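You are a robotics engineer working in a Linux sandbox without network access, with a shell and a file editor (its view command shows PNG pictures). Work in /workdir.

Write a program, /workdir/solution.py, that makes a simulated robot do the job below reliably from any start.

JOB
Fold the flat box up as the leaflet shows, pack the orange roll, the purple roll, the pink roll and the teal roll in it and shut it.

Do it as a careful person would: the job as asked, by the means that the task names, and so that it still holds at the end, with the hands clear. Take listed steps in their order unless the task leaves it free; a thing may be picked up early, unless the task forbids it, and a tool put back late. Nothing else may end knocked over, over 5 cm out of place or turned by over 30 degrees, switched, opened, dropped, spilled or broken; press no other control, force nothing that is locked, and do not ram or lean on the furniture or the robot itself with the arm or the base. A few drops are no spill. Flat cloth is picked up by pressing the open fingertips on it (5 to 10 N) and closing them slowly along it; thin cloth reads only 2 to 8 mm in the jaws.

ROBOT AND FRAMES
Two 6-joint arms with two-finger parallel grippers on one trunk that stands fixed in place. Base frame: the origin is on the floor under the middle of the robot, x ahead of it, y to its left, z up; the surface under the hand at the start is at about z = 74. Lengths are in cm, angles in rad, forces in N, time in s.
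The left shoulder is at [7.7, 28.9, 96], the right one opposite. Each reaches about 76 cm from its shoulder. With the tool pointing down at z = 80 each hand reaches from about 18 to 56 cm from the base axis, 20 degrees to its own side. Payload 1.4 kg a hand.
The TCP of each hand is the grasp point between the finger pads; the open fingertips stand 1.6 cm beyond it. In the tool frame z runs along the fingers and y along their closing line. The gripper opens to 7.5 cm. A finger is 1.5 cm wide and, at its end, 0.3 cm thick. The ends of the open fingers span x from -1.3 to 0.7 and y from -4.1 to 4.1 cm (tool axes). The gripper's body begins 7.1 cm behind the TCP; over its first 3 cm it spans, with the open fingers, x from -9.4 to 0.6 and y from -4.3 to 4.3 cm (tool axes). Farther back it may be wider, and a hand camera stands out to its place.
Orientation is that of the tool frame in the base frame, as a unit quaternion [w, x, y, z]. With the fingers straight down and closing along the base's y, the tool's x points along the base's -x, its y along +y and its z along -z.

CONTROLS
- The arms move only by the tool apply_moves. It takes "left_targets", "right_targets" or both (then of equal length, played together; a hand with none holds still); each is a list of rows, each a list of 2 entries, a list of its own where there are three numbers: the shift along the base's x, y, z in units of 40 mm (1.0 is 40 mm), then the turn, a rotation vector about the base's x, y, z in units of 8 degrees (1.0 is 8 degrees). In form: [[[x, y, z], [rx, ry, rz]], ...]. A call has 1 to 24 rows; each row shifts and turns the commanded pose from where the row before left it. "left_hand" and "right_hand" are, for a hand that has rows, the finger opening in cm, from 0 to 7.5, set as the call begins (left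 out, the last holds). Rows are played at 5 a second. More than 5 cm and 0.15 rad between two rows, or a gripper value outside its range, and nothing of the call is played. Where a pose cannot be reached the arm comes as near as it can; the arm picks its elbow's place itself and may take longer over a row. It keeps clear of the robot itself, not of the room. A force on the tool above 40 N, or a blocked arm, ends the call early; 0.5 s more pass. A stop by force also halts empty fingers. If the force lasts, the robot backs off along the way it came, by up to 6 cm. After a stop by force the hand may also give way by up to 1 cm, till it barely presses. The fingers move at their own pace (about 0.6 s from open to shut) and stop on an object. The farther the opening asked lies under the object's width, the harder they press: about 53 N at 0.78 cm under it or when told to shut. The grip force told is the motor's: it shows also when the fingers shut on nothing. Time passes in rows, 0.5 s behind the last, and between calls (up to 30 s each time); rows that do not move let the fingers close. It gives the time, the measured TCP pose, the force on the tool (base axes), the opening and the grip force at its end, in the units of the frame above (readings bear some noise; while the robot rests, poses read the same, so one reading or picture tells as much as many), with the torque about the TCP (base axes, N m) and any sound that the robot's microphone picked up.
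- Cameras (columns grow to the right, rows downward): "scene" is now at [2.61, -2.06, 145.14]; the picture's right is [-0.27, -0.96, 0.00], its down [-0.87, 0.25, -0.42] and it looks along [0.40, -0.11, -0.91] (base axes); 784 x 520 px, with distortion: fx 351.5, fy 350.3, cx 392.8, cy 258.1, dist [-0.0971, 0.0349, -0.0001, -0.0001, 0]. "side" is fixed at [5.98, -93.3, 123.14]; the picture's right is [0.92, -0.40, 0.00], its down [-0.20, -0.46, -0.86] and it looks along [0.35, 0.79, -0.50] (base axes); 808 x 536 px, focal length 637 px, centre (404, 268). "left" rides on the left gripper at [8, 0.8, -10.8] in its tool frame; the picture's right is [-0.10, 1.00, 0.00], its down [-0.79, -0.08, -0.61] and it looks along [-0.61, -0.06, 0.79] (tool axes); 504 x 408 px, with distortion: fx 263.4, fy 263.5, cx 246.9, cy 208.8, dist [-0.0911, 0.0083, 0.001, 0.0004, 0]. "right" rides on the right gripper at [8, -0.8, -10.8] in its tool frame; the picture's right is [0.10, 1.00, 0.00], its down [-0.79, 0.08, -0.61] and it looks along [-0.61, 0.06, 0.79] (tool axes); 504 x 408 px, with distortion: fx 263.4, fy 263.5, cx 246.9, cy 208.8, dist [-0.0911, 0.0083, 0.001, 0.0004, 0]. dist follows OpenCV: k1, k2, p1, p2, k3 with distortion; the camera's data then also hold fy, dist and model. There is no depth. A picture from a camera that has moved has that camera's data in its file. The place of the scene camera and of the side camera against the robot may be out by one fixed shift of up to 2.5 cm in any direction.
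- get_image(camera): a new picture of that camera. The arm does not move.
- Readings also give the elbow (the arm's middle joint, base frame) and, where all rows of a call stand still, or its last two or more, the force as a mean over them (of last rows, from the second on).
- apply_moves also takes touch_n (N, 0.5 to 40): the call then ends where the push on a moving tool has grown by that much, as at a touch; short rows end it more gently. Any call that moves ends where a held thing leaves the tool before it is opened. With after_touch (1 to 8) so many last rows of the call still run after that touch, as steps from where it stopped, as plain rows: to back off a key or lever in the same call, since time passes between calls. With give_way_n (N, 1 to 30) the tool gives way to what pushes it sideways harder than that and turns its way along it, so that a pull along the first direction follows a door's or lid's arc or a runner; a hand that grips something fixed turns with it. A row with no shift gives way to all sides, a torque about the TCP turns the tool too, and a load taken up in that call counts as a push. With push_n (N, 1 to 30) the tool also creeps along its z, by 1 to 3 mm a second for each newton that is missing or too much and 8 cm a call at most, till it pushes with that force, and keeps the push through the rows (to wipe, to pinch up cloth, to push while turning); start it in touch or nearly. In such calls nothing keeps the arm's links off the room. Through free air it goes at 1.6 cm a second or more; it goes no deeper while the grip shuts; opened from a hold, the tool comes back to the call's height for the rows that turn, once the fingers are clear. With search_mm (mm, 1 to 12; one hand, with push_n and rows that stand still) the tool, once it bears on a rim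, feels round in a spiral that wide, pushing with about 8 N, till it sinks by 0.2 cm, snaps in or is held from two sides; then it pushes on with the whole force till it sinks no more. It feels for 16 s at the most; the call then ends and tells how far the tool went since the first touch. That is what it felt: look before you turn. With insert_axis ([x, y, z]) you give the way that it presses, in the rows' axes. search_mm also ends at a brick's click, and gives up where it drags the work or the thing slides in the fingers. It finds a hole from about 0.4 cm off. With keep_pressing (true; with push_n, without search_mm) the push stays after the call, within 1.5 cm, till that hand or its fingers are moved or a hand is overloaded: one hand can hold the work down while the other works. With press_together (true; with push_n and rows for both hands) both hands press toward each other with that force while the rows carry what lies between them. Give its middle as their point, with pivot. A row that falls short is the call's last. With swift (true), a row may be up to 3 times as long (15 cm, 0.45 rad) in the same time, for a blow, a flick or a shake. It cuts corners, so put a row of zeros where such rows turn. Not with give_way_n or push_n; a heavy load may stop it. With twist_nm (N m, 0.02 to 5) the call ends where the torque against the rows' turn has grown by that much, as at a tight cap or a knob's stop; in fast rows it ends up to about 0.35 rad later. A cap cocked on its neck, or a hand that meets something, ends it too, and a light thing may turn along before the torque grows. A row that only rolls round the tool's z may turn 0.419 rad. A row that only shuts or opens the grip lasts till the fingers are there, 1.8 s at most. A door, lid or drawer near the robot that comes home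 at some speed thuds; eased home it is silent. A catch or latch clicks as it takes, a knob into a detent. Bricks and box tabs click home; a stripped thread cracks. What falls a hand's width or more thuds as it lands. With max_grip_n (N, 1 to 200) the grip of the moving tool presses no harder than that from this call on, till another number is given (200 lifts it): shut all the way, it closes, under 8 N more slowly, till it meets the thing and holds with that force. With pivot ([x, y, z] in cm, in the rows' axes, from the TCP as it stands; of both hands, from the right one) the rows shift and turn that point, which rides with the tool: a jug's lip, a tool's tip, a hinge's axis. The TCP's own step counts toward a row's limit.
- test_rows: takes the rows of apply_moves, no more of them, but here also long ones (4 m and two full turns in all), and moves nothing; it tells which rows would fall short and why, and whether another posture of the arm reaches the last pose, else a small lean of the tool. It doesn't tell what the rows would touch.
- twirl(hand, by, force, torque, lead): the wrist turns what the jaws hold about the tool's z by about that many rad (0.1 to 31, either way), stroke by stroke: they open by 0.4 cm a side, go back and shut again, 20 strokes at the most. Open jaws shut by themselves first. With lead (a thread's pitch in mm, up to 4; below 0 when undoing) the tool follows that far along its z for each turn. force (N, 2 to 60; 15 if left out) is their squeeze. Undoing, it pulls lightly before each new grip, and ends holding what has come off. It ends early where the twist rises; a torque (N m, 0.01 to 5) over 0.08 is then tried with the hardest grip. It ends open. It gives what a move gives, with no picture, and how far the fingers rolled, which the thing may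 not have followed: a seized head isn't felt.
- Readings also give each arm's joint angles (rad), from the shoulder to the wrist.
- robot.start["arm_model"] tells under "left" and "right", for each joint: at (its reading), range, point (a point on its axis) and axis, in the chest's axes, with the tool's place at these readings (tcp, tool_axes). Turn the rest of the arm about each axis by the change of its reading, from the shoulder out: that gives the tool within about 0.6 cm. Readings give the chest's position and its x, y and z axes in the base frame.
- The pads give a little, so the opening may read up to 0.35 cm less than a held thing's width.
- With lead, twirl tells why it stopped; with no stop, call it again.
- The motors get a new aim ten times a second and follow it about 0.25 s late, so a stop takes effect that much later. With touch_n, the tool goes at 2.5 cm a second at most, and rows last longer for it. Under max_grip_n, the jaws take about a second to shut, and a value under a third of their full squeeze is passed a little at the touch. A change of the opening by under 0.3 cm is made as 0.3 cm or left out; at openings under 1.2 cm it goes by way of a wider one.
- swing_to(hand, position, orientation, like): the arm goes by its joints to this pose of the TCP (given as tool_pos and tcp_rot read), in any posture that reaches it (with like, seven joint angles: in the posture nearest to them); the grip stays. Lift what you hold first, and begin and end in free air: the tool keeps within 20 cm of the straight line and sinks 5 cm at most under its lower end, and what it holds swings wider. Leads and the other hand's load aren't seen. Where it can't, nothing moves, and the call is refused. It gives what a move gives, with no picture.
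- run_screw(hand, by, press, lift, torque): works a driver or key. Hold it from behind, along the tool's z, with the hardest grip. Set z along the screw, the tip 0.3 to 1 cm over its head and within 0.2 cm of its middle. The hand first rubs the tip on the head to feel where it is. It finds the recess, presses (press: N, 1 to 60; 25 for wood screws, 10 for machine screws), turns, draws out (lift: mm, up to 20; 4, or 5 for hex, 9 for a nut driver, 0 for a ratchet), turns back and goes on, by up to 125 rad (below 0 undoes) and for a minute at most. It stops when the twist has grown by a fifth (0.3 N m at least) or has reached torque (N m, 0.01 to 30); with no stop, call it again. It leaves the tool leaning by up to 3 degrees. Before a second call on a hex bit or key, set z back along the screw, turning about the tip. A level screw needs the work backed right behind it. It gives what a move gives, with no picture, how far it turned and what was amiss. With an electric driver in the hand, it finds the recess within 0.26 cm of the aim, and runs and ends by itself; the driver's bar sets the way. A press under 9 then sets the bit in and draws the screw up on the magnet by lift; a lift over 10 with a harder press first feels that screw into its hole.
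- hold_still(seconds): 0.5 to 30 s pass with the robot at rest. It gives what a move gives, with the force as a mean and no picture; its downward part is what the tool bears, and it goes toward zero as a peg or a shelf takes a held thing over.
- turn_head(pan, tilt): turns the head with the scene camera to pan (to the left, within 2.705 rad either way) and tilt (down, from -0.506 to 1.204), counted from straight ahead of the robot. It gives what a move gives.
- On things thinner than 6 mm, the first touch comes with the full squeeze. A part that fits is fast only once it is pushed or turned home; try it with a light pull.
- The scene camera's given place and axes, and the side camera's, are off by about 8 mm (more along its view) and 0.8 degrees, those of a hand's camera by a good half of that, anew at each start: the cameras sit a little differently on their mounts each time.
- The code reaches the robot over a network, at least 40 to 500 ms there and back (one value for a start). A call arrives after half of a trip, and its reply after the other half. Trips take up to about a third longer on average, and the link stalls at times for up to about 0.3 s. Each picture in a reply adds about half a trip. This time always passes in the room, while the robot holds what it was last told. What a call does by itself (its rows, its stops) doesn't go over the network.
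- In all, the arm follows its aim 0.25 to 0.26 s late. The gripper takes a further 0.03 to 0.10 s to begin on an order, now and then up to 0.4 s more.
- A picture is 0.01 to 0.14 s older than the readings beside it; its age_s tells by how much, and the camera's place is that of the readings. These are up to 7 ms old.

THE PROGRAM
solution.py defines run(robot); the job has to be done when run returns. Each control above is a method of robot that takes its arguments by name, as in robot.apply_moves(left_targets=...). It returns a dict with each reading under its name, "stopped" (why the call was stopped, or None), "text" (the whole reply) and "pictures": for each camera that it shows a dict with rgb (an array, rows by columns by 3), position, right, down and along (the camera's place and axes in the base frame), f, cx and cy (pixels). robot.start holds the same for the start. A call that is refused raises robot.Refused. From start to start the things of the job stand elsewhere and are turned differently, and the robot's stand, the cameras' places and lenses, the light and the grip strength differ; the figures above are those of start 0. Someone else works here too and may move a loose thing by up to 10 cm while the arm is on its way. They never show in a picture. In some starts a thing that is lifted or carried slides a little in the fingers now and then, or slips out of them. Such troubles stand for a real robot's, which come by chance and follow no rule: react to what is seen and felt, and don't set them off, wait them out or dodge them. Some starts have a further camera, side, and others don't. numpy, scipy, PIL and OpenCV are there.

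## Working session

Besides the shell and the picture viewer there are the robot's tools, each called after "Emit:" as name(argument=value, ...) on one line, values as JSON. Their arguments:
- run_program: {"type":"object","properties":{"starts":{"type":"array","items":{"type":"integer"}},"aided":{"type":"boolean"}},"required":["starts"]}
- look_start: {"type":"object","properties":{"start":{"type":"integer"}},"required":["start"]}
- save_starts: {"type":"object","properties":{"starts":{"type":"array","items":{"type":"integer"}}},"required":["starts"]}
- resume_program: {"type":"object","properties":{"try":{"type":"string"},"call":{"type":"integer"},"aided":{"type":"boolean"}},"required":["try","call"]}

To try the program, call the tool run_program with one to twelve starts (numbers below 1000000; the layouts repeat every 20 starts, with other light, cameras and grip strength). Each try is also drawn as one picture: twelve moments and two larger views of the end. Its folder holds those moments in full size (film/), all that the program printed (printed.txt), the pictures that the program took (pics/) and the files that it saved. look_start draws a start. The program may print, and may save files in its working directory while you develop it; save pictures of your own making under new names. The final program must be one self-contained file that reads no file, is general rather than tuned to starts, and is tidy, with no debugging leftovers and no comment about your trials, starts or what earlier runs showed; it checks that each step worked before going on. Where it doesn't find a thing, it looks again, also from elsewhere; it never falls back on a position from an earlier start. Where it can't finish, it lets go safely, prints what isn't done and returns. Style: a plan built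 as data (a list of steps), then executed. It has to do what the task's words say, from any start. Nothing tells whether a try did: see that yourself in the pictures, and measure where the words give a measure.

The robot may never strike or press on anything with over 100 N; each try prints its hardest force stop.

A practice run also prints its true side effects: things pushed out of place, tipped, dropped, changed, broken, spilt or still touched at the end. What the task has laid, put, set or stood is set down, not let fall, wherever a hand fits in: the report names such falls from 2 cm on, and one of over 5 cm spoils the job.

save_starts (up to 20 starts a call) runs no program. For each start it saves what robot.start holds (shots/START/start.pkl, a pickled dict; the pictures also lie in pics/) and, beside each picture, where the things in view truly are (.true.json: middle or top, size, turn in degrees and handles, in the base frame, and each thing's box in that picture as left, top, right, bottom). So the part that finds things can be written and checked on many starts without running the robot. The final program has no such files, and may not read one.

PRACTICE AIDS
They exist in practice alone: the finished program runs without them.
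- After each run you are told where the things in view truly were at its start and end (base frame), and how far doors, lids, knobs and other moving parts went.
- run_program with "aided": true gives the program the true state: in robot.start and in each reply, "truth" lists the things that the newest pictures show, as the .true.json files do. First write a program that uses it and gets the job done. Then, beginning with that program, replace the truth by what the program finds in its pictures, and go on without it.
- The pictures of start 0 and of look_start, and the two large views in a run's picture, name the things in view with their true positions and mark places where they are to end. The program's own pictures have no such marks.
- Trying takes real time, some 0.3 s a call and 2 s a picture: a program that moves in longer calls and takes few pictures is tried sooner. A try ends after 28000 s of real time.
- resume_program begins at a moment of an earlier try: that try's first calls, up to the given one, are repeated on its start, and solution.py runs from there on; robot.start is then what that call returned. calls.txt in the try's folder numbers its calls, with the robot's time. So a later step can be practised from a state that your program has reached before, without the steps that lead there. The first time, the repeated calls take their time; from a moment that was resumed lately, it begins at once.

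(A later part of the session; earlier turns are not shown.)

```bash
cd /workdir; cat runs/099_start4/notes.txt | cut -c1-150 | head -150
```

```text
== 0 find the blank, the rolls and the leaflet call 0
5 done 23s B33,-15,23 d-2.2,0.8,-0.7
== 1 measure the right arm call 5
cal right [-0.1 -1.4  1.7 -2.1  0.7 -0.1]
16 done 22s B33,-15,23 d0.0,-0.1,-0.2
== 2 measure the left arm call 16
cal left [ 0.6 -0.6  1.9  0.1 -0.9 -0.1]
24 done 15s B33,-15,23 d0.3,-0.2,-0.8
== 3 measure again where the things are call 24
29 done 21s B33,-15,23 d0.2,-0.2,-0.8
== 4 fold the far side up call 29
thumb ['far side'] right 0 0 -1 38.0 rest 0 inset 2.7 depth 0.0
48 fold fs7/4 B32,-15,24 d-0.2,-0.5,0.3
thumb ['far side'] right 0 0 -1 38.0 rest 4 inset 2.7 depth 0.1
65 fold fs9/7 B31,-16,24 d-0.9,-0.7,0.1
thumb ['far side'] right 0 0 -1 38.0 rest 7 inset 2.7 depth 0.3
82 fold B30,-16,26 d-1.0,-1.0,1.3
83 stuck fs10/12 B30,-16,26 d-0.1,-0.6,-0.3
thumb ['far side'] right 3 0 1 33.0 rest 7 inset 2.7 depth 0.3
102 fold fs11/7 B29,-17,26 d-1.3,-1.2,-0.1
103 stuck fs11/12 B29,-17,26 d-0.2,-0.7,-0.3
thumb ['far side'] right 1.5 0 1 28.0 rest 7 inset 2.7 depth 0.3
121 fold fs12/8 B27,-18,26 d-1.1,-1.1,-0.6
thumb ['far side'] right 3 0 1 28.0 rest 8 inset 2.7 depth 0.4
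138 fold B26,-19,27 d-1.4,-1.1,0.3
139 stuck fs13/13 B26,-19,27 d-0.1,-0.6,0.2
thumb ['far side'] right 3 0 1 23.0 rest 8 inset 2.7 depth 0.4
156 fold fs12/8 B25,-20,27 d-0.9,-0.9,-0.2
157 stuck fs12/14 B25,-20,27 d0.0,-0.5,-0.1
room ['plan_thumb'] -0.0 1 [ 30. -20.  20.]
slide [ 24.7 -19.3  27.1] [ 30. -20.  20.] {'right': array([ -0., -30.,   0.]), 'left': array([4., 4., 0.])}
thumb ['far side'] right 1.5 0 1 28.0 rest 8 inset 2.7 depth 0.4
202 fold fs13/9 B26,-21,23 d-2.0,-1.1,-0.3
203 stuck fs13/14 B26,-21,23 d-0.4,-0.5,-0.2
thumb ['far side'] right 0 20 1 38.0 rest 9 inset 2.7 depth 0.5
222 fold fs22/16 B25,-23,23 d-0.8,-1.5,-0.1
curl ['far side'] right 3 20 1 -20.0 55.0 1.1
243 pass fs74/79 B26,-23,23 d0.9,-1.1,-0.8
244 seen fs74/71 B26,-23,23 d0.2,-0.5,-0.4
thumb ['far side'] right 3 20 1 38.0 rest 71 inset 4.7 depth 2.4
265 pass fs80/92 B26,-23,23 d-0.7,-0.4,-0.2
266 seen fs80/79 B26,-23,23 d-0.1,-0.2,-0.4
thumb ['far side'] right 3 20 1 38.0 rest 79 inset 5.0 depth 2.4
287 pass fs82/94 B25,-24,23 d-0.6,-0.5,-0.3
288 seen fs82/81 B25,-24,23 d-0.1,-0.3,-0.2
288 done 409s B25,-24,23 d-0.1,-0.3,-0.2
== 5 fold the near side up call 288
room ['plan_thumb', 'plan_curl', 'plan_thumb'] -0.0 1 [ 37.5 -18.   -5. ]
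slide [ 25.1 -23.4  23.2] [ 37.5 -18.   -5. ] {'right': array([ -0., -30.,   0.]), 'left': array([4., 4., 0.])}
slide [ 34.1 -18.8   2. ] [ 37.5 -18.   -5. ] {'right': array([ -0., -30.,   0.]), 'left': array([ 0., 15.,  0.])}
thumb ['near side'] right 3 0 1 38.0 rest 0 inset 2.7 depth 0.0
358 fold ns10/4 B37,-19,-5 d0.6,-0.7,-1.9
thumb ['near side'] right 0 0 1 38.0 rest 4 inset 2.7 depth 0.1
378 fold ns22/19 B39,-19,-6 d1.6,-1.0,-2.1
curl ['near side'] right 0 -20 1 -10.0 50.0 1.3
395 pass ns72/76 B38,-20,-7 d-0.1,-0.8,-1.7
396 seen ns72/69 B38,-20,-7 d0.2,-0.3,-0.7
thumb ['near side'] right 0 0 1 38.0 rest 69 inset 4.6 depth 2.4
419 pass ns80/92 B38,-20,-6 d0.2,-0.1,0.0
420 seen ns80/79 B38,-20,-6 d0.4,-0.2,0.0
thumb ['near side'] right 0 0 1 38.0 rest 79 inset 5.0 depth 2.4
443 pass ns82/94 B38,-20,-6 d0.5,-0.1,0.0
444 seen ns82/81 B38,-20,-6 d0.4,-0.2,0.1
444 done 244s B38,-20,-6 d0.4,-0.2,0.1
== 6 fold the far back ear in call 444
ear far back ear right [ 10.32 -11.95   0.  ] [-0.82  0.57  0.  ] 1 [  1.13 162.13]
brace left [-6.  15.5  0.3] [-0.1 -0.4 -0.9]
474 done 72s fbe88/89 B38,-20,-6 d0.3,-0.1,-0.1
== 7 fold the far front ear in call 474
ear far front ear right [10.32 12.35  0.  ] [-1.  0.  0.] -1 [  5.78 152.78]
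brace left [-6.  15.5  0.3] [ 0.4 -0.6 -0.7]
502 done 78s ffe74/75 B38,-20,-7 d-0.4,-0.3,-1.6
== 8 fold the near front ear in call 502
ear near front ear right [-10.32  12.35   0.  ] [0.98 0.21 0.  ] -1 [  2.95 163.95]
brace left [ 6.  15.5  0.3] [ 0.  -0.7 -0.7]
532 done 72s nfe89/91 B38,-20,-7 d-0.1,-0.3,-0.9
== 9 fold the near back ear in call 532
ear near back ear right [-10.32 -11.95   0.  ] [0.98 0.21 0.  ] 1 [  4. 165.]
548 done 44s nbe90/91 B37,-20,-8 d-0.3,-0.3,-1.4
== 10 fold the front wall up call 548
thumb ['wall top', 'inner wall'] right -1.5 0 1 38.0 rest 0 inset 2.2 depth 0.0
570 fold B37,-20,-8 d0.1,-0.6,-0.5
571 stuck wt1/6 B37,-20,-8 d0.0,-0.5,-0.5
thumb ['wall top', 'inner wall'] right -1.5 0 1 38.0 rest 0 inset 2.2 depth 0.0
587 fold wt1/0 B37,-20,-8 d0.3,-0.8,-0.7
588 stuck wt1/6 B37,-20,-8 d0.1,-0.6,-0.8
thumb ['wall top', 'inner wall'] right -1.5 0 1 38.0 rest 0 inset 2.2 depth 0.0
607 fold wt1/0 B37,-20,-7 d0.3,-0.5,0.0
608 stuck wt1/6 B37,-20,-7 d0.0,-0.4,0.1
thumb ['wall top', 'inner wall'] right -1.5 0 1 38.0 rest 0 inset 2.2 depth 0.0
629 fold wt0/0 B37,-21,-7 d0.3,-1.5,-0.1
630 stuck wt0/3 B37,-21,-7 d0.2,-0.8,-0.3
thumb ['wall top', 'inner wall'] right -1.5 0 1 38.0 rest 0 inset 2.2 depth 0.0
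648 fold wt1/0 B37,-22,-7 d0.3,-0.7,-0.8
649 stuck wt1/4 B37,-22,-7 d0.0,-0.5,-0.7
thumb ['wall top', 'inner wall'] right -1.5 0 1 38.0 rest 0 inset 2.2 depth 0.0
668 fold wt1/0 B37,-22,-6 d0.2,-1.1,0.1
669 stuck wt1/4 B37,-22,-6 d0.0,-0.5,0.0
thumb ['wall top', 'inner wall'] right -1.5 0 1 38.0 rest 0 inset 2.2 depth 0.0
686 fold wt0/0 B37,-22,-6 d0.2,-0.6,-0.2
687 stuck wt0/4 B37,-22,-6 d-0.1,-0.4,-0.1
thumb ['wall top', 'inner wall'] right -1.5 0 1 38.0 rest 0 inset 2.2 depth 0.0
706 fold wt0/0 B37,-23,-6 d0.3,-1.3,-0.3
707 stuck B37,-23,-6 d0.1,-0.5,-0.3
thumb ['wall top', 'inner wall'] right -1.5 0 1 38.0 rest 0 inset 2.2 depth 0.0
727 fold B37,-24,-5 d0.3,-1.1,0.2
728 stuck B37,-24,-5 d0.0,-0.5,-0.1
thumb ['wall top', 'inner wall'] right -1.5 0 1 38.0 rest 0 inset 2.2 depth 0.0
748 fold B37,-25,-5 d0.4,-1.0,-0.1
749 stuck wt1/3 B37,-25,-5 d0.0,-0.5,-0.1
thumb ['wall top', 'inner wall'] right -1.5 0 1 38.0 rest 0 inset 2.2 depth 0.0
767 fold wt0/0 B37,-26,-5 d0.4,-1.5,-0.2
768 stuck B37,-26,-5 d0.1,-0.5,0.0
thumb ['wall top', 'inner wall'] right -1.5 0 1 38.0 rest 0 inset 2.2 depth 0.0
785 fold B37,-26,-5 d0.4,-0.4,-0.3
786 stuck B37,-26,-5 d0.1,-0.4,-0.3
thumb ['wall top', 'inner wall'] right -1.5 0 1 38.0 rest 0 inset 2.2 depth 0.0
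805 fold B37,-27,-5 d0.3,-1.3,-0.3
806 stuck B37,-27,-5 d0.1,-0.6,-0.4
thumb ['wall top', 'inner wall'] right -1.5 0 1 38.0 rest 0 inset 2.2 depth 0.0
825 fold B37,-27,-5 d0.4,-0.5,-0.5
826 stuck B37,-27,-5 d0.1,-0.4,-0.4
FAILED the inner wall does not come off the table
826 failed B37,-27,-5 d0.1,-0.4,-0.4
thumb ['wall top', 'inner wall'] right -1.5 0 1 38.0 rest 0 inset 2.2 depth 0.0
851 fold B37,-28,-4 d0.3,-1.7,0.3
852 stuck B37,-28,-4 d0.1,-0.4,0.1
thumb ['wall top', 'inner wall'] right -1.5 0 1 38.0 rest 0 inset 2.2 depth 0.0
871 fold B37,-29,-4 d0.4,-1.4,0.0
872 stuck B37,-29,-4 d0.2,-0.6,0.3
thumb ['wall top', 'inner wall'] right -1.5 0 1 38.0 rest 0 inset 2.2 depth 0.0
893 fold B37,-30,-4 d0.3,-1.4,-0.1
894 stuck B37,-30,-4 d0.1,-0.5,0.3
thumb ['wall top', 'inner wall'] right -1.5 0 1 38.0 rest 0 inset 2.2 depth 0.0
914 fold B37,-31,-4 d0.4,-1.7,0.1
915 stuck wt0/54 B37,-31,-4 d-0.1,-1.4,-0.7
room ['plan_raise', 'plan_roll'] 0 1 [ 37.5 -14.  -15. ]
slide [ 37.1 -30.   -3.3] [ 37.5 -14.  -15. ] {'right': array([  0., -30.,   0.]), 'left': array([ 0., 11.,  0.])}
raise left -1.5 -20 1 30 2.2
brace right [-0.  -6.   0.3] [ 0.3  0.7 -0.7]
FAILED the fingers missed the inner wall
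962 failed wt-0/1 B37,-17,-13 d0.5,-0.3,-0.4
thumb ['wall top', 'inner wall'] right -1.5 0 1 38.0 rest 1 inset 2.2 depth 0.0
987 fold B37,-17,-13 d0.1,-0.8,-0.3
988 stuck B37,-17,-13 d0.0,-0.5,-0.1
thumb ['wall top', 'inner wall'] right -1.5 0 1 38.0 rest 1 inset 2.2 depth 0.0
1007 fold B37,-18,-12 d0.2,-1.5,0.3
1008 stuck B37,-18,-12 d0.2,-0.8,0.1
thumb ['wall top', 'inner wall'] right -1.5 0 1 38.0 rest 1 inset 2.2 depth 0.0
1027 fold B36,-19,-12 d0.3,-0.7,-0.4
```

```bash
cd /workdir; cat src/a_geom.py
```

```text
import copy
import itertools

import cv2
import numpy as np
from scipy.spatial.transform import Rotation

# ---------------------------------------------------------------- geometry
# Lengths are in cm. Hinge angles and leans are in degrees, joint angles in radians.

TABLE = 74.0
X, Y, UP = np.eye(3)
HANDS = ("left", "right")


class Failed(Exception):
    """A step did not work."""


def vec(*values):
    return np.array(values, float)


def unit(v):
    return v / (np.linalg.norm(v, axis=-1, keepdims=True) + 1e-12)


def sin(degrees):
    return np.sin(np.radians(degrees))


def cos(degrees):
    return np.cos(np.radians(degrees))


def turn(axis, degrees):
    return cv2.Rodrigues(np.asarray(axis, float) * np.radians(degrees))[0]


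def rotation_vector(R):
    return Rotation.from_matrix(R).as_rotvec()


def about(k, radians):
    """Rotations about base axis k, for an array of angles."""
    i, j = (k + 1) % 3, (k + 2) % 3
    R = np.zeros(np.shape(radians) + (3, 3))
    R[..., k, k] = 1
    R[..., i, i] = R[..., j, j] = np.cos(radians)
    R[..., j, i] = np.sin(radians)
    R[..., i, j] = -R[..., j, i]
    return R


def between(a, b, t):
    """The pose a share t of the way from pose a to pose b."""
    return a[0] + (b[0] - a[0]) * t, cv2.Rodrigues(rotation_vector(b[1] @ a[1].T) * t)[0] @ a[1]


# ---------------------------------------------------------------- the arms' shape

SHOULDER, UPPER_ARM, FOREARM, WRIST = vec(2, 0, 0), vec(0, 0, 26.4), vec(24.5, 0, 6), vec(7.4, 0, 0)
WRIST_TO_TCP = vec(4.4, 0, 16.63)
TOOL_AT_ZERO = np.array([[0, 0, 1.0], [0, 1, 0], [-1, 0, 0]])
LOWEST = vec(-2.58, -1.536, -1.536, -1.536, -1.536, -2.059)
HIGHEST = vec(2.58, 2.059, 1.483, 1.536, 1.536, 2.059)
STRETCHED = vec(0, 0, .52, 0, 0, 0)     # plans keep this far from the lowest angles, where the elbow is straight
TIP = 1.8
WIDE = 7.4

# Balls (x, y, z, radius; tool axes) that cover a finger, counted from its pad, and the rest of the hand.
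FINGER_BALLS = np.array([(x, y, z, r) for xs, y, z, r in (
    ((0,), .2, 1.0, .8), ((-.3, -1.6), .3, -.3, 1.0), ((-.4, -2.1, -3.5), .5, -2.0, 1.25),
    ((-.6, -3, -5.2), .9, -3.9, 1.5), ((-.7, -3.2, -5.7, -8), 1.2, -5.9, 1.7)) for x in xs])
HAND_BALLS = np.array([(x, y, -8.3, 2.4) for x in (-1.4, -4.4, -7.4) for y in (-2.4, 2.4)]
                      + [(-4.4, 0, z, 3.3) for z in (-10.5, -13.5, -16.5)]
                      + [(1, 0, -12.3, 1.5), (3.5, 0, -12.3, 1.5), (6, 0, -12.3, 1.5), (8.6, 0, -12.1, 2.4)])
LINK_RADII = vec(4.2, 4.2, 4.2, 4.2, 4.2, 4.2, 4.2, 4.2, 4.6, 5.4, 4.4)
UPPER_BALLS = slice(2 * len(FINGER_BALLS), 2 * len(FINGER_BALLS) + 4)


class Linkage:
    """Kinematics of one arm. Joints are counted from the pose with the upper arm up and the hand ahead."""

    def __init__(self, base):
        self.base = base

    def frames(self, q):
        """Joint places, joint axes and the tool's pose."""
        yaw = about(2, q[..., 0])
        upper, fore, pitch = (yaw @ about(1, q[..., 1:n].sum(-1)) for n in (2, 3, 4))
        R = pitch @ about(2, q[..., 4]) @ about(0, q[..., 5]) @ TOOL_AT_ZERO
        shoulder = self.base + yaw @ SHOULDER
        elbow = shoulder + upper @ UPPER_ARM
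        bend = elbow + fore @ FOREARM
        wrist = bend + pitch @ WRIST
        places = np.stack([self.base + 0 * wrist, shoulder, elbow, bend, wrist, wrist], -2)
        axes = np.stack([yaw[..., 2], yaw[..., 1], yaw[..., 1], yaw[..., 1], pitch[..., 2], R[..., 2]], -2)
        return places, axes, wrist + R @ WRIST_TO_TCP, R

    def pose(self, q):
        return self.frames(q)[2:]

    def jacobian(self, q, point=None):
        places, axes, p, _ = self.frames(q)
        return np.vstack([np.cross(axes, (p if point is None else point) - places).T, axes.T])

    def joints(self, p, R):
        """The joints for a pose; beyond its length the arm is stretched toward it."""
        w = p - R @ WRIST_TO_TCP - self.base
        yaw = np.arctan2(w[..., 1], w[..., 0])
        M = about(2, -yaw) @ R @ TOOL_AT_ZERO.T
        pitch = np.arctan2(-M[..., 2, 0], M[..., 0, 0])
        out = np.hypot(w[..., 0], w[..., 1]) - SHOULDER[0] - WRIST[0] * np.cos(pitch)
        up = w[..., 2] + WRIST[0] * np.sin(pitch)
        a, b = UPPER_ARM[2], np.linalg.norm(FOREARM)
        c = (out ** 2 + up ** 2 - a * a - b * b) / (2 * a * b)
        bend = np.arccos(np.clip(c, -1, .99))
        shoulder = np.arctan2(out, up) - np.arctan2(b * np.sin(bend), a + b * np.cos(bend))
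        elbow = bend - np.arctan2(FOREARM[0], FOREARM[2])
        return np.stack([yaw, shoulder, elbow, pitch - shoulder - elbow,
                         np.arcsin(np.clip(M[..., 1, 0], -1, 1)), np.arctan2(-M[..., 1, 2], M[..., 1, 1])], -1)

    def balls(self, q, opening):
        """Centres and radii of balls that cover the arm: the fingers first, the camera last."""
        places, axes, p, R = self.frames(q)
        shoulder, elbow, bend, wrist = (places[..., k, :] for k in (1, 2, 3, 4))
        crook = elbow + about(2, q[..., 0]) @ about(1, q[..., 1] + q[..., 2]) @ vec(3, 0, 5.5)
        links = [shoulder + (elbow - shoulder) * t for t in (0, .25, .5, .75, 1)]
        links += [crook + (bend - crook) * t for t in (0, .25, .5, .75, 1)] + [wrist + 6.8 * axes[..., 4, :]]
        finger = FINGER_BALLS + [0, opening / 2, 0, 0]
        hand = np.vstack([finger, finger * [1, -1, 1, 1], HAND_BALLS])
        on_hand = p[..., None, :] + hand[:, :3] @ np.swapaxes(R, -1, -2)
        n = 2 * len(finger)
        centres = np.concatenate([on_hand[..., :n, :], np.stack(links, -2), on_hand[..., n:, :]], -2)
        return centres, np.r_[hand[:n, 3], LINK_RADII, hand[n:, 3]]


# ---------------------------------------------------------------- the box's shape
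# Box axes: the origin is in the middle of the base, on the table; y points to the front wall,
# x to the side that is called far.

HALF = 0.15


def mirrored(outline):
    return [(-x, y) for x, y in outline[::-1]]


SIDE = [(8.15, -8.3), (12.07, -8.3), (12.07, 8.3), (8.15, 8.3)]
FRONT_EAR = [(8.38, 8.3), (11.9, 8.3), (11.9, 11.45), (10.95, 13.3), (8.38, 13.3)]
BACK_EAR = [(8.38, -12.9), (10.95, -12.9), (11.9, -11.1), (11.9, -8.3), (8.38, -8.3)]
WING = [(7.7, -28.25), (10.8, -27.05), (10.8, -16.5), (10.3, -15.4), (9.4, -14.3), (8.5, -13.6), (7.7, -13.25)]
SLOTS = [[(x, 7.85), (x + 3.6, 7.85), (x + 3.6, 8.2), (x, 8.2)] for x in (-6.3, 2.7)]

# Each panel on the flat blank: its parent, the middle of its crease, the way it points from there,
# its outline (counter-clockwise) and which sides of that outline are cut edges.
PANELS = {
    "base": (None, None, None, [(-8.15, -8.66), (8.15, -8.66), (8.15, 8.67), (-8.15, 8.67)], ()),
    "far side": ("base", (8.15, 0), X, SIDE, (1,)),
    "near side": ("base", (-8.15, 0), -X, mirrored(SIDE), (1,)),
    "far front ear": ("far side", (10.15, 8.3), Y, FRONT_EAR, (1, 2, 3, 4)),
    "near front ear": ("near side", (-10.15, 8.3), Y, mirrored(FRONT_EAR), (0, 1, 2, 4)),
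    "far back ear": ("far side", (10.15, -8.3), -Y, BACK_EAR, (0, 1, 2, 4)),
    "near back ear": ("near side", (-10.15, -8.3), -Y, mirrored(BACK_EAR), (1, 2, 3, 4)),
    "front wall": ("base", (0, 8.67), Y, [(-8.2, 8.67), (8.2, 8.67), (8.2, 12.56), (-8.2, 12.56)], (1, 3)),
    "wall top": ("front wall", (0, 12.56), Y, [(-7.85, 12.56), (7.85, 12.56), (7.85, 13.24), (-7.85, 13.24)], (1, 3)),
    "inner wall": ("wall top", (0, 13.24), Y, [(-7.85, 13.24), (7.85, 13.24), (7.55, 16.95), (-7.55, 16.95)], (1, 2, 3)),
    "back wall": ("base", (0, -8.66), -Y, [(-8.15, -12.58), (8.15, -12.58), (8.15, -8.66), (-8.15, -8.66)], (1, 3)),
    "lid": ("back wall", (0, -12.58), -Y, [(-7.7, -28.85), (7.7, -28.85), (7.7, -12.58), (-7.7, -12.58)], ()),
    "far wing": ("lid", (7.7, -21.5), X, WING, (0, 1, 2, 3, 4, 5)),
    "near wing": ("lid", (-7.7, -21.5), -X, mirrored(WING), (0, 1, 2, 3, 4, 5)),
    "flap": ("lid", (0, -28.85), -Y, [(-6.05, -31.95), (6.05, -31.95), (7.2, -28.85), (-7.2, -28.85)], (0, 1, 3)),
}
NAMES = list(PANELS)


def family(name):
    """A panel and all that hang on it."""
    return [name] + [n for child in NAMES if PANELS[child][0] == name for n in family(child)]


def panel_planes():
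    """Each panel as the planes (normal, offset) round it, its two faces first, and which of them are cut."""
    planes, cut = np.zeros((len(NAMES), 9, 4)), np.zeros((len(NAMES), 9), bool)
    planes[:] = (0, 0, 1, HALF)
    planes[:, 1] = (0, 0, -1, HALF)
    for k, name in enumerate(NAMES):
        outline = np.array(PANELS[name][3])
        along = unit(np.roll(outline, -1, 0) - outline)
        normal = np.c_[along[:, 1], -along[:, 0]]
        planes[k, 2:2 + len(outline)] = np.c_[normal, np.zeros(len(outline)), (normal * outline).sum(1)]
        cut[k, [2 + i for i in PANELS[name][4]]] = True
    return planes, cut


def edge_points(step=0.4):
    """Points on both rims of all edges but the tabs', with their tangents and their panels' numbers."""
    edges = [(k, PANELS[n][3], i) for k, n in enumerate(NAMES) for i in range(len(PANELS[n][3]))]
    edges += [(0, slot[::-1], i) for slot in SLOTS for i in (0, 2)]
    points, tangents, owners = [], [], []
    for k, outline, i in edges:
        a, b = vec(*outline[i], 0), vec(*outline[(i + 1) % len(outline)], 0)
        length = np.linalg.norm(b - a)
        count = max(1, int((length - .4) / step))
        for t in (np.arange(count) + .5) / count * (length - .4) + .2:
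            point = a + unit(b - a) * t
            for z in () if point[1] > 16.9 and 2.6 < abs(point[0]) < 6.4 else (HALF, -HALF):
                points.append(point + UP * z)
                tangents.append(unit(b - a))
                owners.append(k)
    return np.array(points), np.array(tangents), np.array(owners)


PLANES, CUT = panel_planes()
EDGE_POINTS, EDGE_TANGENTS, EDGE_OWNERS = edge_points()


class Box:
    """Where the box lies (x, y, heading) and how far each crease is folded."""

    def __init__(self, place, angles=None):
        self.place = np.array(place, float)
        self.angles = dict(angles or {name: 0.0 for name in NAMES[1:]})
        self.R = turn(UP, self.place[2])
        self.origin = vec(*self.place[:2], TABLE)
        frames = {"base": (self.R, self.origin + UP * HALF)}
        for name in NAMES[1:]:
            parent, crease, way = PANELS[name][:3]
            R, shift = frames[parent]
            Q, crease = turn(np.cross(way, UP), self.angles[name]), vec(*crease, 0)
            frames[name] = R @ Q, shift + R @ (crease - Q @ crease)
        self.turns, self.shifts = (np.array([frames[n][i] for n in NAMES]) for i in (0, 1))

    def folded(self, changes):
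        return Box(self.place, {**self.angles, **changes})

    def at(self, point):
        """A point in box axes, in the base frame."""
        return self.origin + np.asarray(point, float) @ self.R.T

    def local(self, place):
        """A place on the table, in box axes."""
        return (place[:2] - self.place[:2]) @ self.R[:2, :2]

    def on(self, name, point):
        """A point of a panel, given as on the flat blank, in the base frame."""
        k = NAMES.index(name)
        return self.shifts[k] + np.asarray(point, float) @ self.turns[k].T

    def crease(self, name):
        """The middle and the axis of a panel's crease."""
        _, middle, way = PANELS[name][:3]
        return self.on(name, vec(*middle, 0)), self.turns[NAMES.index(name)] @ np.cross(way, UP)

    def planes(self):
        normals = PLANES[..., :3] @ self.turns.transpose(0, 2, 1)
        return normals, PLANES[..., 3] + (normals * self.shifts[:, None]).sum(-1)

    def distances(self, points):
        """About how far points are from each panel."""
        normals, offsets = self.planes()
        out = (points @ normals.reshape(-1, 3).T).reshape(points.shape[:-1] + offsets.shape) - offsets
        return np.hypot(np.maximum(out[..., :2].max(-1), 0), np.maximum(out[..., 2:].max(-1), 0))

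    def cast(self, eye, rays):
        """What rays meet (0 nothing, 1 a cut edge, 2 a face of the card) and how far away."""
        normals, offsets = self.planes()
        slope = (rays @ normals.reshape(-1, 3).T).reshape((-1,) + offsets.shape) + 1e-12
        t = (offsets - normals @ eye) / slope
        entry = np.where(slope < 0, t, -np.inf)
        depth = entry.max(-1)
        depth[(depth > np.where(slope > 0, t, np.inf).min(-1)) | (depth < 0)] = np.inf
        rows, first = np.arange(len(rays)), depth.argmin(1)
        depth, plane = depth[rows, first], entry[rows, first].argmax(1)
        kind = np.where(np.isinf(depth), 0, np.where(CUT[first, plane], 1, 2))
        spot = (eye + rays * np.where(kind > 0, depth, 0)[:, None] - self.origin) @ self.R
        for slot in SLOTS:
            kind[(first == 0) & ((spot[:, :2] > slot[0]) & (spot[:, :2] < slot[2])).all(1)] = 1
        return kind, depth
```

```bash
cd /workdir; cat devbot.py common.py e42.py mk.sh; cat src/f_twist.py
```

```text
# ======== dev harness
import pickle,glob,sys,traceback
np.set_printoptions(precision=2,suppress=True,linewidth=200)
TRUE={'left side':'far side','right side':'near side','left front ear':'far front ear','right front ear':'near front ear','left back ear':'far back ear','right back ear':'near back ear','left lid wing':'far wing','right lid wing':'near wing','lid flap':'flap'}
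class Api:
    def __init__(s,r): s.r=r; s.start=r.start; s.T={}; s.n=0; s.t=r.start['time_s']; s.see(r.start); s.ex=None; s.keys=set()
    def see(s,o):
        s.fresh=set()
        for t in o.get('truth') or []:
            n=t['name'].replace('flat box ',''); n=TRUE.get(n,n); s.T[n]=t; s.fresh.add(n)
    def __getattr__(s,name):
        if name=='Refused': return s.r.Refused
        def f(**k):
            s.k=k; o=getattr(s.r,name)(**k); s.n+=1; s.see(o); s.t=o.get('time_s',s.t); s.o=o
            if o.get('stopped'): note('STOP',s.n,o['stopped'][:110])
            ex=[l for l in o['text'].split('\n') if l.split(':')[0] not in o and l.strip()] if name=='apply_moves' else s.ex
            if ex and ex!=s.ex: note('TEXT',s.n,[l[:200] for l in ex[:3]])
            s.ex=ex
            for key in o:
                if key not in s.start and key not in('stopped','text','truth','heard','taken') and 'stop' not in key and 'mean' not in key and 'allow' not in key and (key not in s.keys or 'reach' in key): s.keys.add(key); note('KEY',s.n,key,str(o[key])[:200])
            if o.get('heard'): note('HEARD',s.n,o['heard'])
            return o
        return f
HIST={}
def save(r,tag=''):
    st=dict(arms={h:{k:v for k,v in a.__dict__.items() if k!='first_view'} for h,a in r.arms.items()},box=r.box and (r.box.place,r.box.angles),rest={k:v for k,v in r.__dict__.items() if k not in('api','arms','box','seen','bracing','carrying')},bracing=r.bracing and r.bracing.name,n=r.api.n,T=r.api.T)
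    HIST[r.api.t]=pickle.dumps(st); pickle.dump(HIST,open('state.pkl','wb'))
def boot(robot):
    if robot.start['time_s']==0: r=Robot(Api(robot))
    else:
        r=Robot.__new__(Robot); r.api=Api(robot); r.arms={h:Arm.__new__(Arm) for h in HANDS}
        H=pickle.load(open(glob.glob(f'/workdir/runs/{RESUME}*/state.pkl')[0],'rb')); HIST.update({t:v for t,v in H.items() if t<=robot.start['time_s']+.7})
        st=pickle.loads(HIST[max(HIST)]); assert abs(max(HIST)-robot.start['time_s'])<1.5,(max(HIST),robot.start['time_s'])
        for h,a in st['arms'].items(): r.arms[h].__dict__.update({'unsure':False,**a})
        r.clicks=0; r.carrying=None; r.box=st['box'] and Box(*st['box']); r.__dict__.update(st['rest']); r.bracing=r.arms.get(st.get('bracing')); r.api.n=st['n']; r.api.T={**st['T'],**r.api.T}
    globals()["CUR"]=r; return r
def truebox(r):
    T=r.api.T; b=T['flat box']
    return Box([*b['centre'][:2],(b['yaw']+360)%360-180],{n:T[n]['now'] if n in T else 0. for n in NAMES[1:]})
def say(r,tag,arm=None,parts=(),extra=''):
    T=r.api.T; out=f'{r.api.n} {tag}:'
    if arm:
        p,R=arm.now; g=arm.pose(arm.goal)
        out+=f' dp{((p-g[0])@r.box.R).round(1)} dr{(np.degrees(rotation_vector(R@g[1].T))@r.box.R).round(0)} F{(arm.felt[:3]@r.box.R).round(0)} o{arm.opening:.2f} g{arm.squeeze:.0f}'
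    out+=' | '+' '.join(f"{n}={T[n]['now']:.0f}{'' if n in r.api.fresh else '*'}/{r.box.angles[n]:.0f}" for n in parts if n in T)
    if 'flat box' in T: b=truebox(r); out+=f" B{b.place[:2]}{b.place[2]:.0f}/{r.box.place.round(1)}"
    print(out,extra)
def looked(r,camera,fit,tries):
    if globals().get('MOCK'): return
    trace('look',camera,f'{fit.agree}/{fit.count}',V(fit.change[:3]),V(np.degrees(fit.change[3:])),[round(t[0]) for t in tries]); snap(r,fit)
    if 'flat box' in r.api.T:
        d={k:v for k,v in fit.view.__dict__.items() if k not in('brown','light','rgb')}
        pickle.dump((d,fit.box.place,fit.box.angles,truebox(r).angles,r.api.fresh),open(f'look_{r.api.n:04d}.pkl','wb'))
SAID={}
def check(r,tag):
    if 'flat box' in r.api.T and r.box and not globals().get('MOCK'):
        t=truebox(r); now={n:f'{t.angles[n]:.0f}/{r.box.angles[n]:.0f}' for n in SHORT}
        ch=[n for n in SHORT if np.abs(np.array([t.angles[n],r.box.angles[n]])-SAID.get(n,0)).max()>2.5]; SAID.update({n:np.array([t.angles[n],r.box.angles[n]]) for n in ch})
        note(r.api.n,tag,*(SHORT[n]+now[n] for n in ch),'B'+V(t.place,0),'d'+V(t.place-r.box.place))
    else: note(r.api.n,tag,r.box and V(r.box.place,0))
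SHORT={'far side':'fs','near side':'ns','far front ear':'ffe','near front ear':'nfe','far back ear':'fbe','near back ear':'nbe','front wall':'fw','wall top':'wt','inner wall':'iw','back wall':'bw','lid':'lid','far wing':'fwg','near wing':'nwg','flap':'flap'}
_take=Robot.take; LAST={}
def V(v,d=1): return ','.join(f'{x:.{d}f}'.replace('-0.0','0.0') if d else str(int(round(x))) for x in v)
def take(r,reply):
    _take(r,reply); api=r.api; fr=[f for f in traceback.extract_stack()[:-1] if f.name not in('play','move','<module>')][-1]
    out=f'{api.n} {fr.name}:{fr.lineno}'; B=r.box.R if r.box else np.eye(3)
    for h,a in r.arms.items():
        if h+'_targets' in api.k or api.k.get('hand')==h:
            p,R=a.now; g=a.pose(a.goal)
            out+=f' {h[0].upper()}{len(api.k.get(h+"_targets",[]))} e{V((p+TIP*R[:,2]-g[0]-TIP*g[1][:,2])@B)} r{V(np.degrees(rotation_vector(R@g[1].T))@B,0)} F{V(a.felt[:3]@B,0)} T{V(a.felt[3:]@B,0)} o{a.opening:.1f}g{a.squeeze:.0f}'
            d=np.linalg.norm(a.told[0]-a.reading[0])
            if d>6: out+=f' d{d:.0f}/{np.linalg.norm(rotation_vector(a.told[1]@a.reading[1].T)):.2f}/{np.abs(a.joints(*a.told)-a.joints(*a.reading)).max():.2f}'
    ch=[n for n in SHORT if n in api.T and abs(api.T[n]['now']-LAST.get(n,0))>.9]; LAST.update({n:api.T[n]['now'] for n in ch})
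    out+=' | '+' '.join(f'{SHORT[n]}{LAST[n]:.0f}' for n in ch)
    if 'flat box' in api.T:
        b=np.r_[truebox(r).place,api.T['flat box']['centre'][2]-74.1]
        if np.abs((b-LAST.get('b',0))*[1,1,.3,1.5]).max()>.25: out+=' B'+V(b[:3+(b[3]>.15)]); LAST['b']=b
    open('log.txt','a').write(out+'\n'); return reply
Robot.take=take
def note(*a): print(*a,file=open('notes.txt','a')); print('#',*a,file=open('log.txt','a'))
def snap(r,fit,name=None):
    view,box=fit.view,fit.box
    s=1.3; im=cv2.resize(view.rgb[:,:,::-1],None,fx=s,fy=s); P,N,O=card_edges(view,box)
    if len(P):
        off,ok=edge_offsets(view,P,N,3)
        for u,o,k in zip(view.project(P),off,ok): cv2.circle(im,tuple(int(v) for v in (u+.5)*s),1,(0,255,0) if k and abs(o)<1.5 else (0,0,255),-1)
    cv2.imwrite(f'fit_{r.api.n:04d}{name or ""}.jpg',im)
def trace(*a): print('#',*a,file=open('log.txt','a'))
def run(robot):
    import time
    r=boot(robot)
    for k in range(getattr(r,'step',0),len(PLAN)):
        r.step=k; save(r); t=time.time()
        note('==',k,PLAN[k][0],'call',r.api.n)
        if k==globals().get('UNTIL'): return
        try: ok=attempt(r,*PLAN[k])
        except Exception: note(traceback.format_exc()); print(traceback.format_exc()[-600:]); return
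        check(r,f'done {time.time()-t:.0f}s')
        if not ok: print('Not done from step',k,PLAN[k][0]); break
    else: print('all done')
    try: clear_hands(r)
    except Failed as e: print(e)
RESUME=""
#!/bin/bash
cd /workdir; cat src/[a-y]_*.py devbot.py common.py $1 > solution.py; python3 -m py_compile solution.py


# ---------------------------------------------------------------- folding a raised panel, with the other hand holding the box

BRACING = [(tool(turn(UP, heading) @ X, roll, lean), np.hypot(roll, lean))
           for heading in range(0, 360, 30) for roll in (0, 15, -15, 30, -30, 45, -45) for lean in (0, 20, -20, -40)]


def pinched(box, name, point, way, flip, back=0):
    """The hand with its fingertips round a point of a panel, pointing along way (both as on the flat blank)."""
    R = box.turns[NAMES.index(name)] @ np.c_[np.cross(UP * flip, way), UP * flip, way]
    return placed(box.on(name, point), R, (0, 0, TIP + back))


def brace_pose(robot, arm, spots, partner, press=5, later=()):
    """A pose that presses the shut fingers on one of these spots; None if there is none.

    It keeps clear of the other arm at the joints partner, and also serves with the box as it is to be later.
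    """
    if robot.bracing is arm and not later and robot.clearance(arm, arm.goal, 0, touching=NAMES, other=partner) > 0:
        return arm.pose(arm.goal)
    box = robot.box
    tips = [box.at((*spot, 2 * HALF)[:3]) for spot in spots]
    poses = [placed(tip, R) for tip in tips for R, _ in BRACING]
    p, R = (np.array(part) for part in zip(*poses))
    q = np.array([arm.joints(*pose) for pose in [(p, R), (p + 5 * UP, R)] + [carried((p, R), box, each, "base") for each in later]])
    reach, upright = np.minimum(arm.margin(q).min(0) * 10 - .6, 2), np.tile([1.5 - slant / 50 for _, slant in BRACING], len(tips))
    reach[np.min([arm.pose(joints)[0][:, 0] for joints in q], 0) < SURE_TABLE] = 0
    flat = [name for name, R, gap in zip(NAMES, box.turns, box.distances(tips[0])) if R[2, 2] > cos(15) or gap < 1.5]
    best = 0, None
    for i in np.argsort(-reach - upright):
        if reach[i] > 0 and reach[i] + upright[i] > best[0]:
            room = min(reach[i], robot.clearance(arm, q[:2, i], 0, None, flat, partner, press, -.5).min(),
                       *(robot.clearance(arm, joints, 0, each, flat, False, press, .3) for joints, each in zip(q[2:, i], later)))
            best = max(best, ((room > 0) * (room + upright[i]), poses[i]), key=lambda pair: pair[0])
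    return best[1]


def brace(robot, arm, pose, press=5, slant=0):
    """Hold the box down with one hand."""
    if robot.bracing is arm and np.allclose(pose[0], arm.pose(arm.goal)[0]):
        return
    let_go(robot)
    note("brace", arm.name, ((pose[0] + TIP * pose[1][:, 2] - robot.box.origin) @ robot.box.R).round(1), (pose[1][:, 2] @ robot.box.R).round(1))
    robot.make_way(arm, [pose, lifted(pose, 6)])
    robot.travel(arm, lifted(pose, 5), 0)
    pose = lifted(pose, robot.land(arm, pose))
    for force in np.r_[np.arange(7, press - 2, 7), press + vec(0, 3, 6, 9)]:
        robot.move(arm, pose, load=wrench((slant - UP) * force, TIP * pose[1][:, 2]), wait=2)
        if force >= press and (arm.felt[2] > .75 * press or np.linalg.norm(arm.told[0] - pose[0]) > MOST_LEAD - 1.5):
            break
    robot.bracing = arm


def let_go(robot):
    arm, robot.bracing = robot.bracing, None
    if arm:
        robot.move(arm, wait=4)
        robot.rise(arm)


def ear_grips(name):
    """Ways to pinch an ear near its end (point, way, flip), each with the angle at which the inner finger meets the side."""
    side, end = np.sign(PANELS[name][1])
    out, depth = 4.05 if end > 0 else 3.65, 1.75
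    for slant in (0, -12, 12, -25, -35):
        way = vec(-side * cos(slant), end * sin(slant), 0)
        for flip in (1, -1):
            edge_slant = slant + 45 * (np.cross(UP * flip, way)[1] * end > 0)
            room = out - .55 - depth * np.tan(np.radians(edge_slant))
            yield (vec(side * (12.07 - depth), end * (8.3 + out), 0), way, flip), min(180 - np.degrees(np.arctan2(.9, room)), 165)


def on_ear(box, name, grip, angle, back=None):
    """The hand that holds an ear at an angle; with back, it is astride the ear as that stands, so far above it."""
    pose = pinched(box.folded({PANELS[name][0]: 90, name: angle}), name, *grip)
    return pose if back is None else placed(box.on(name, grip[0]), pose[1], (0, 0, TIP + back))


def plan_ear(robot, name):
    box, wall, side = robot.box, PANELS[name][0], np.sign(PANELS[name][1][0])
    rest = box.angles[name]

    def span(arm, grip, most):
        angles = np.arange(most, rest - 1, -7.)[::-1]
        q = joints_of(arm, [on_ear(box, name, grip, a) for a in angles] + [on_ear(box, name, grip, a, 6) for a in angles[:5]])
        room = np.minimum(arm.margin(q) * 10 - .6, robot.clearance(arm, q, 3, None, [name, wall], False) - .5)
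        for first in np.flatnonzero(np.minimum(room[:5], room[len(angles):]) > 0)[:1]:
            angles = angles[first:first + np.argmax(np.r_[room[first:len(angles)], -1] < 0)]
            if springs_back_to(angles[-1]) > max(rest + 2, 70):
                yield angles[-1] - first - 4 * abs(grip[1][1]) - 3 * (robot.bracing is arm), arm, grip, angles

    spots = [(-6 * side, 15.5), (0, 15.5), (-6 * side, 11), (-5 * side, -5), (-5 * side, -18)]
    options = [option for arm in robot.arms.values() for grip, most in ear_grips(name) for option in span(arm, grip, most)]
    for _, arm, grip, angles in sorted(options, key=lambda option: -option[0])[:8]:
        poses = [on_ear(box, name, grip, angles[0], 6), lifted(on_ear(box, name, grip, 90), 4)]
        hold = brace_pose(robot, robot.other(arm), spots, joints_of(arm, poses + [on_ear(box, name, grip, a) for a in angles[::-3]]))
        if hold is not None:
            return (angles[-1] - 125) / (32 if "back" in name else 22), (arm, grip, angles, hold)
    return 0, None


def fold_ear(robot, name):
    """Pinch an ear from above and turn it until it nearly lies on its side wall; it springs back to about a right angle."""
    arm, grip, angles, hold = planned(robot, plan_ear, name)

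    def pose(angle, back=None):
        return on_ear(robot.box, name, grip, angle, back)

    note("ear", name, arm.name, *grip, angles[[0, -1]])
    brace(robot, robot.other(arm), hold)
    robot.travel(arm, pose(angles[0], 6), 5.5)
    robot.look(arm.name)
    robot.move(arm, pose(angles[0], 3), step=1, wait=1)
    robot.settle(arm, .25)
    robot.move(arm, pose(angles[0], 0), step=.7, wait=1)
    robot.move(arm, pose(angles[0]), step=.5, grip=0, squeeze=200, wait=4)
    if not arm.pinches():
        raise Failed(f"the fingers missed the {name}")
    axis, done = robot.box.folded({PANELS[name][0]: 90}).crease(name)[1], 1
    while done < len(angles) and arm.felt[3:] @ -axis < 25:
        stop = max(min(done + 7, len(angles) - 3), done + 1)
        robot.move(arm, *map(pose, angles[done:stop]), swing=8, load=np.r_[0, 0, 0, 4 * axis], wait=1)
        done = stop
    rest = max(robot.box.angles[name], springs_back_to(angles[done - 1]))
    robot.box = robot.box.folded({name: rest})
    robot.move(arm, *map(pose, np.linspace(angles[done - 1], rest, 11)), pose(rest, 0), swing=8, wait=1)
    robot.move(arm, grip=3, wait=3)
    robot.move(arm, pose(rest, 3.5), step=1.2)
```

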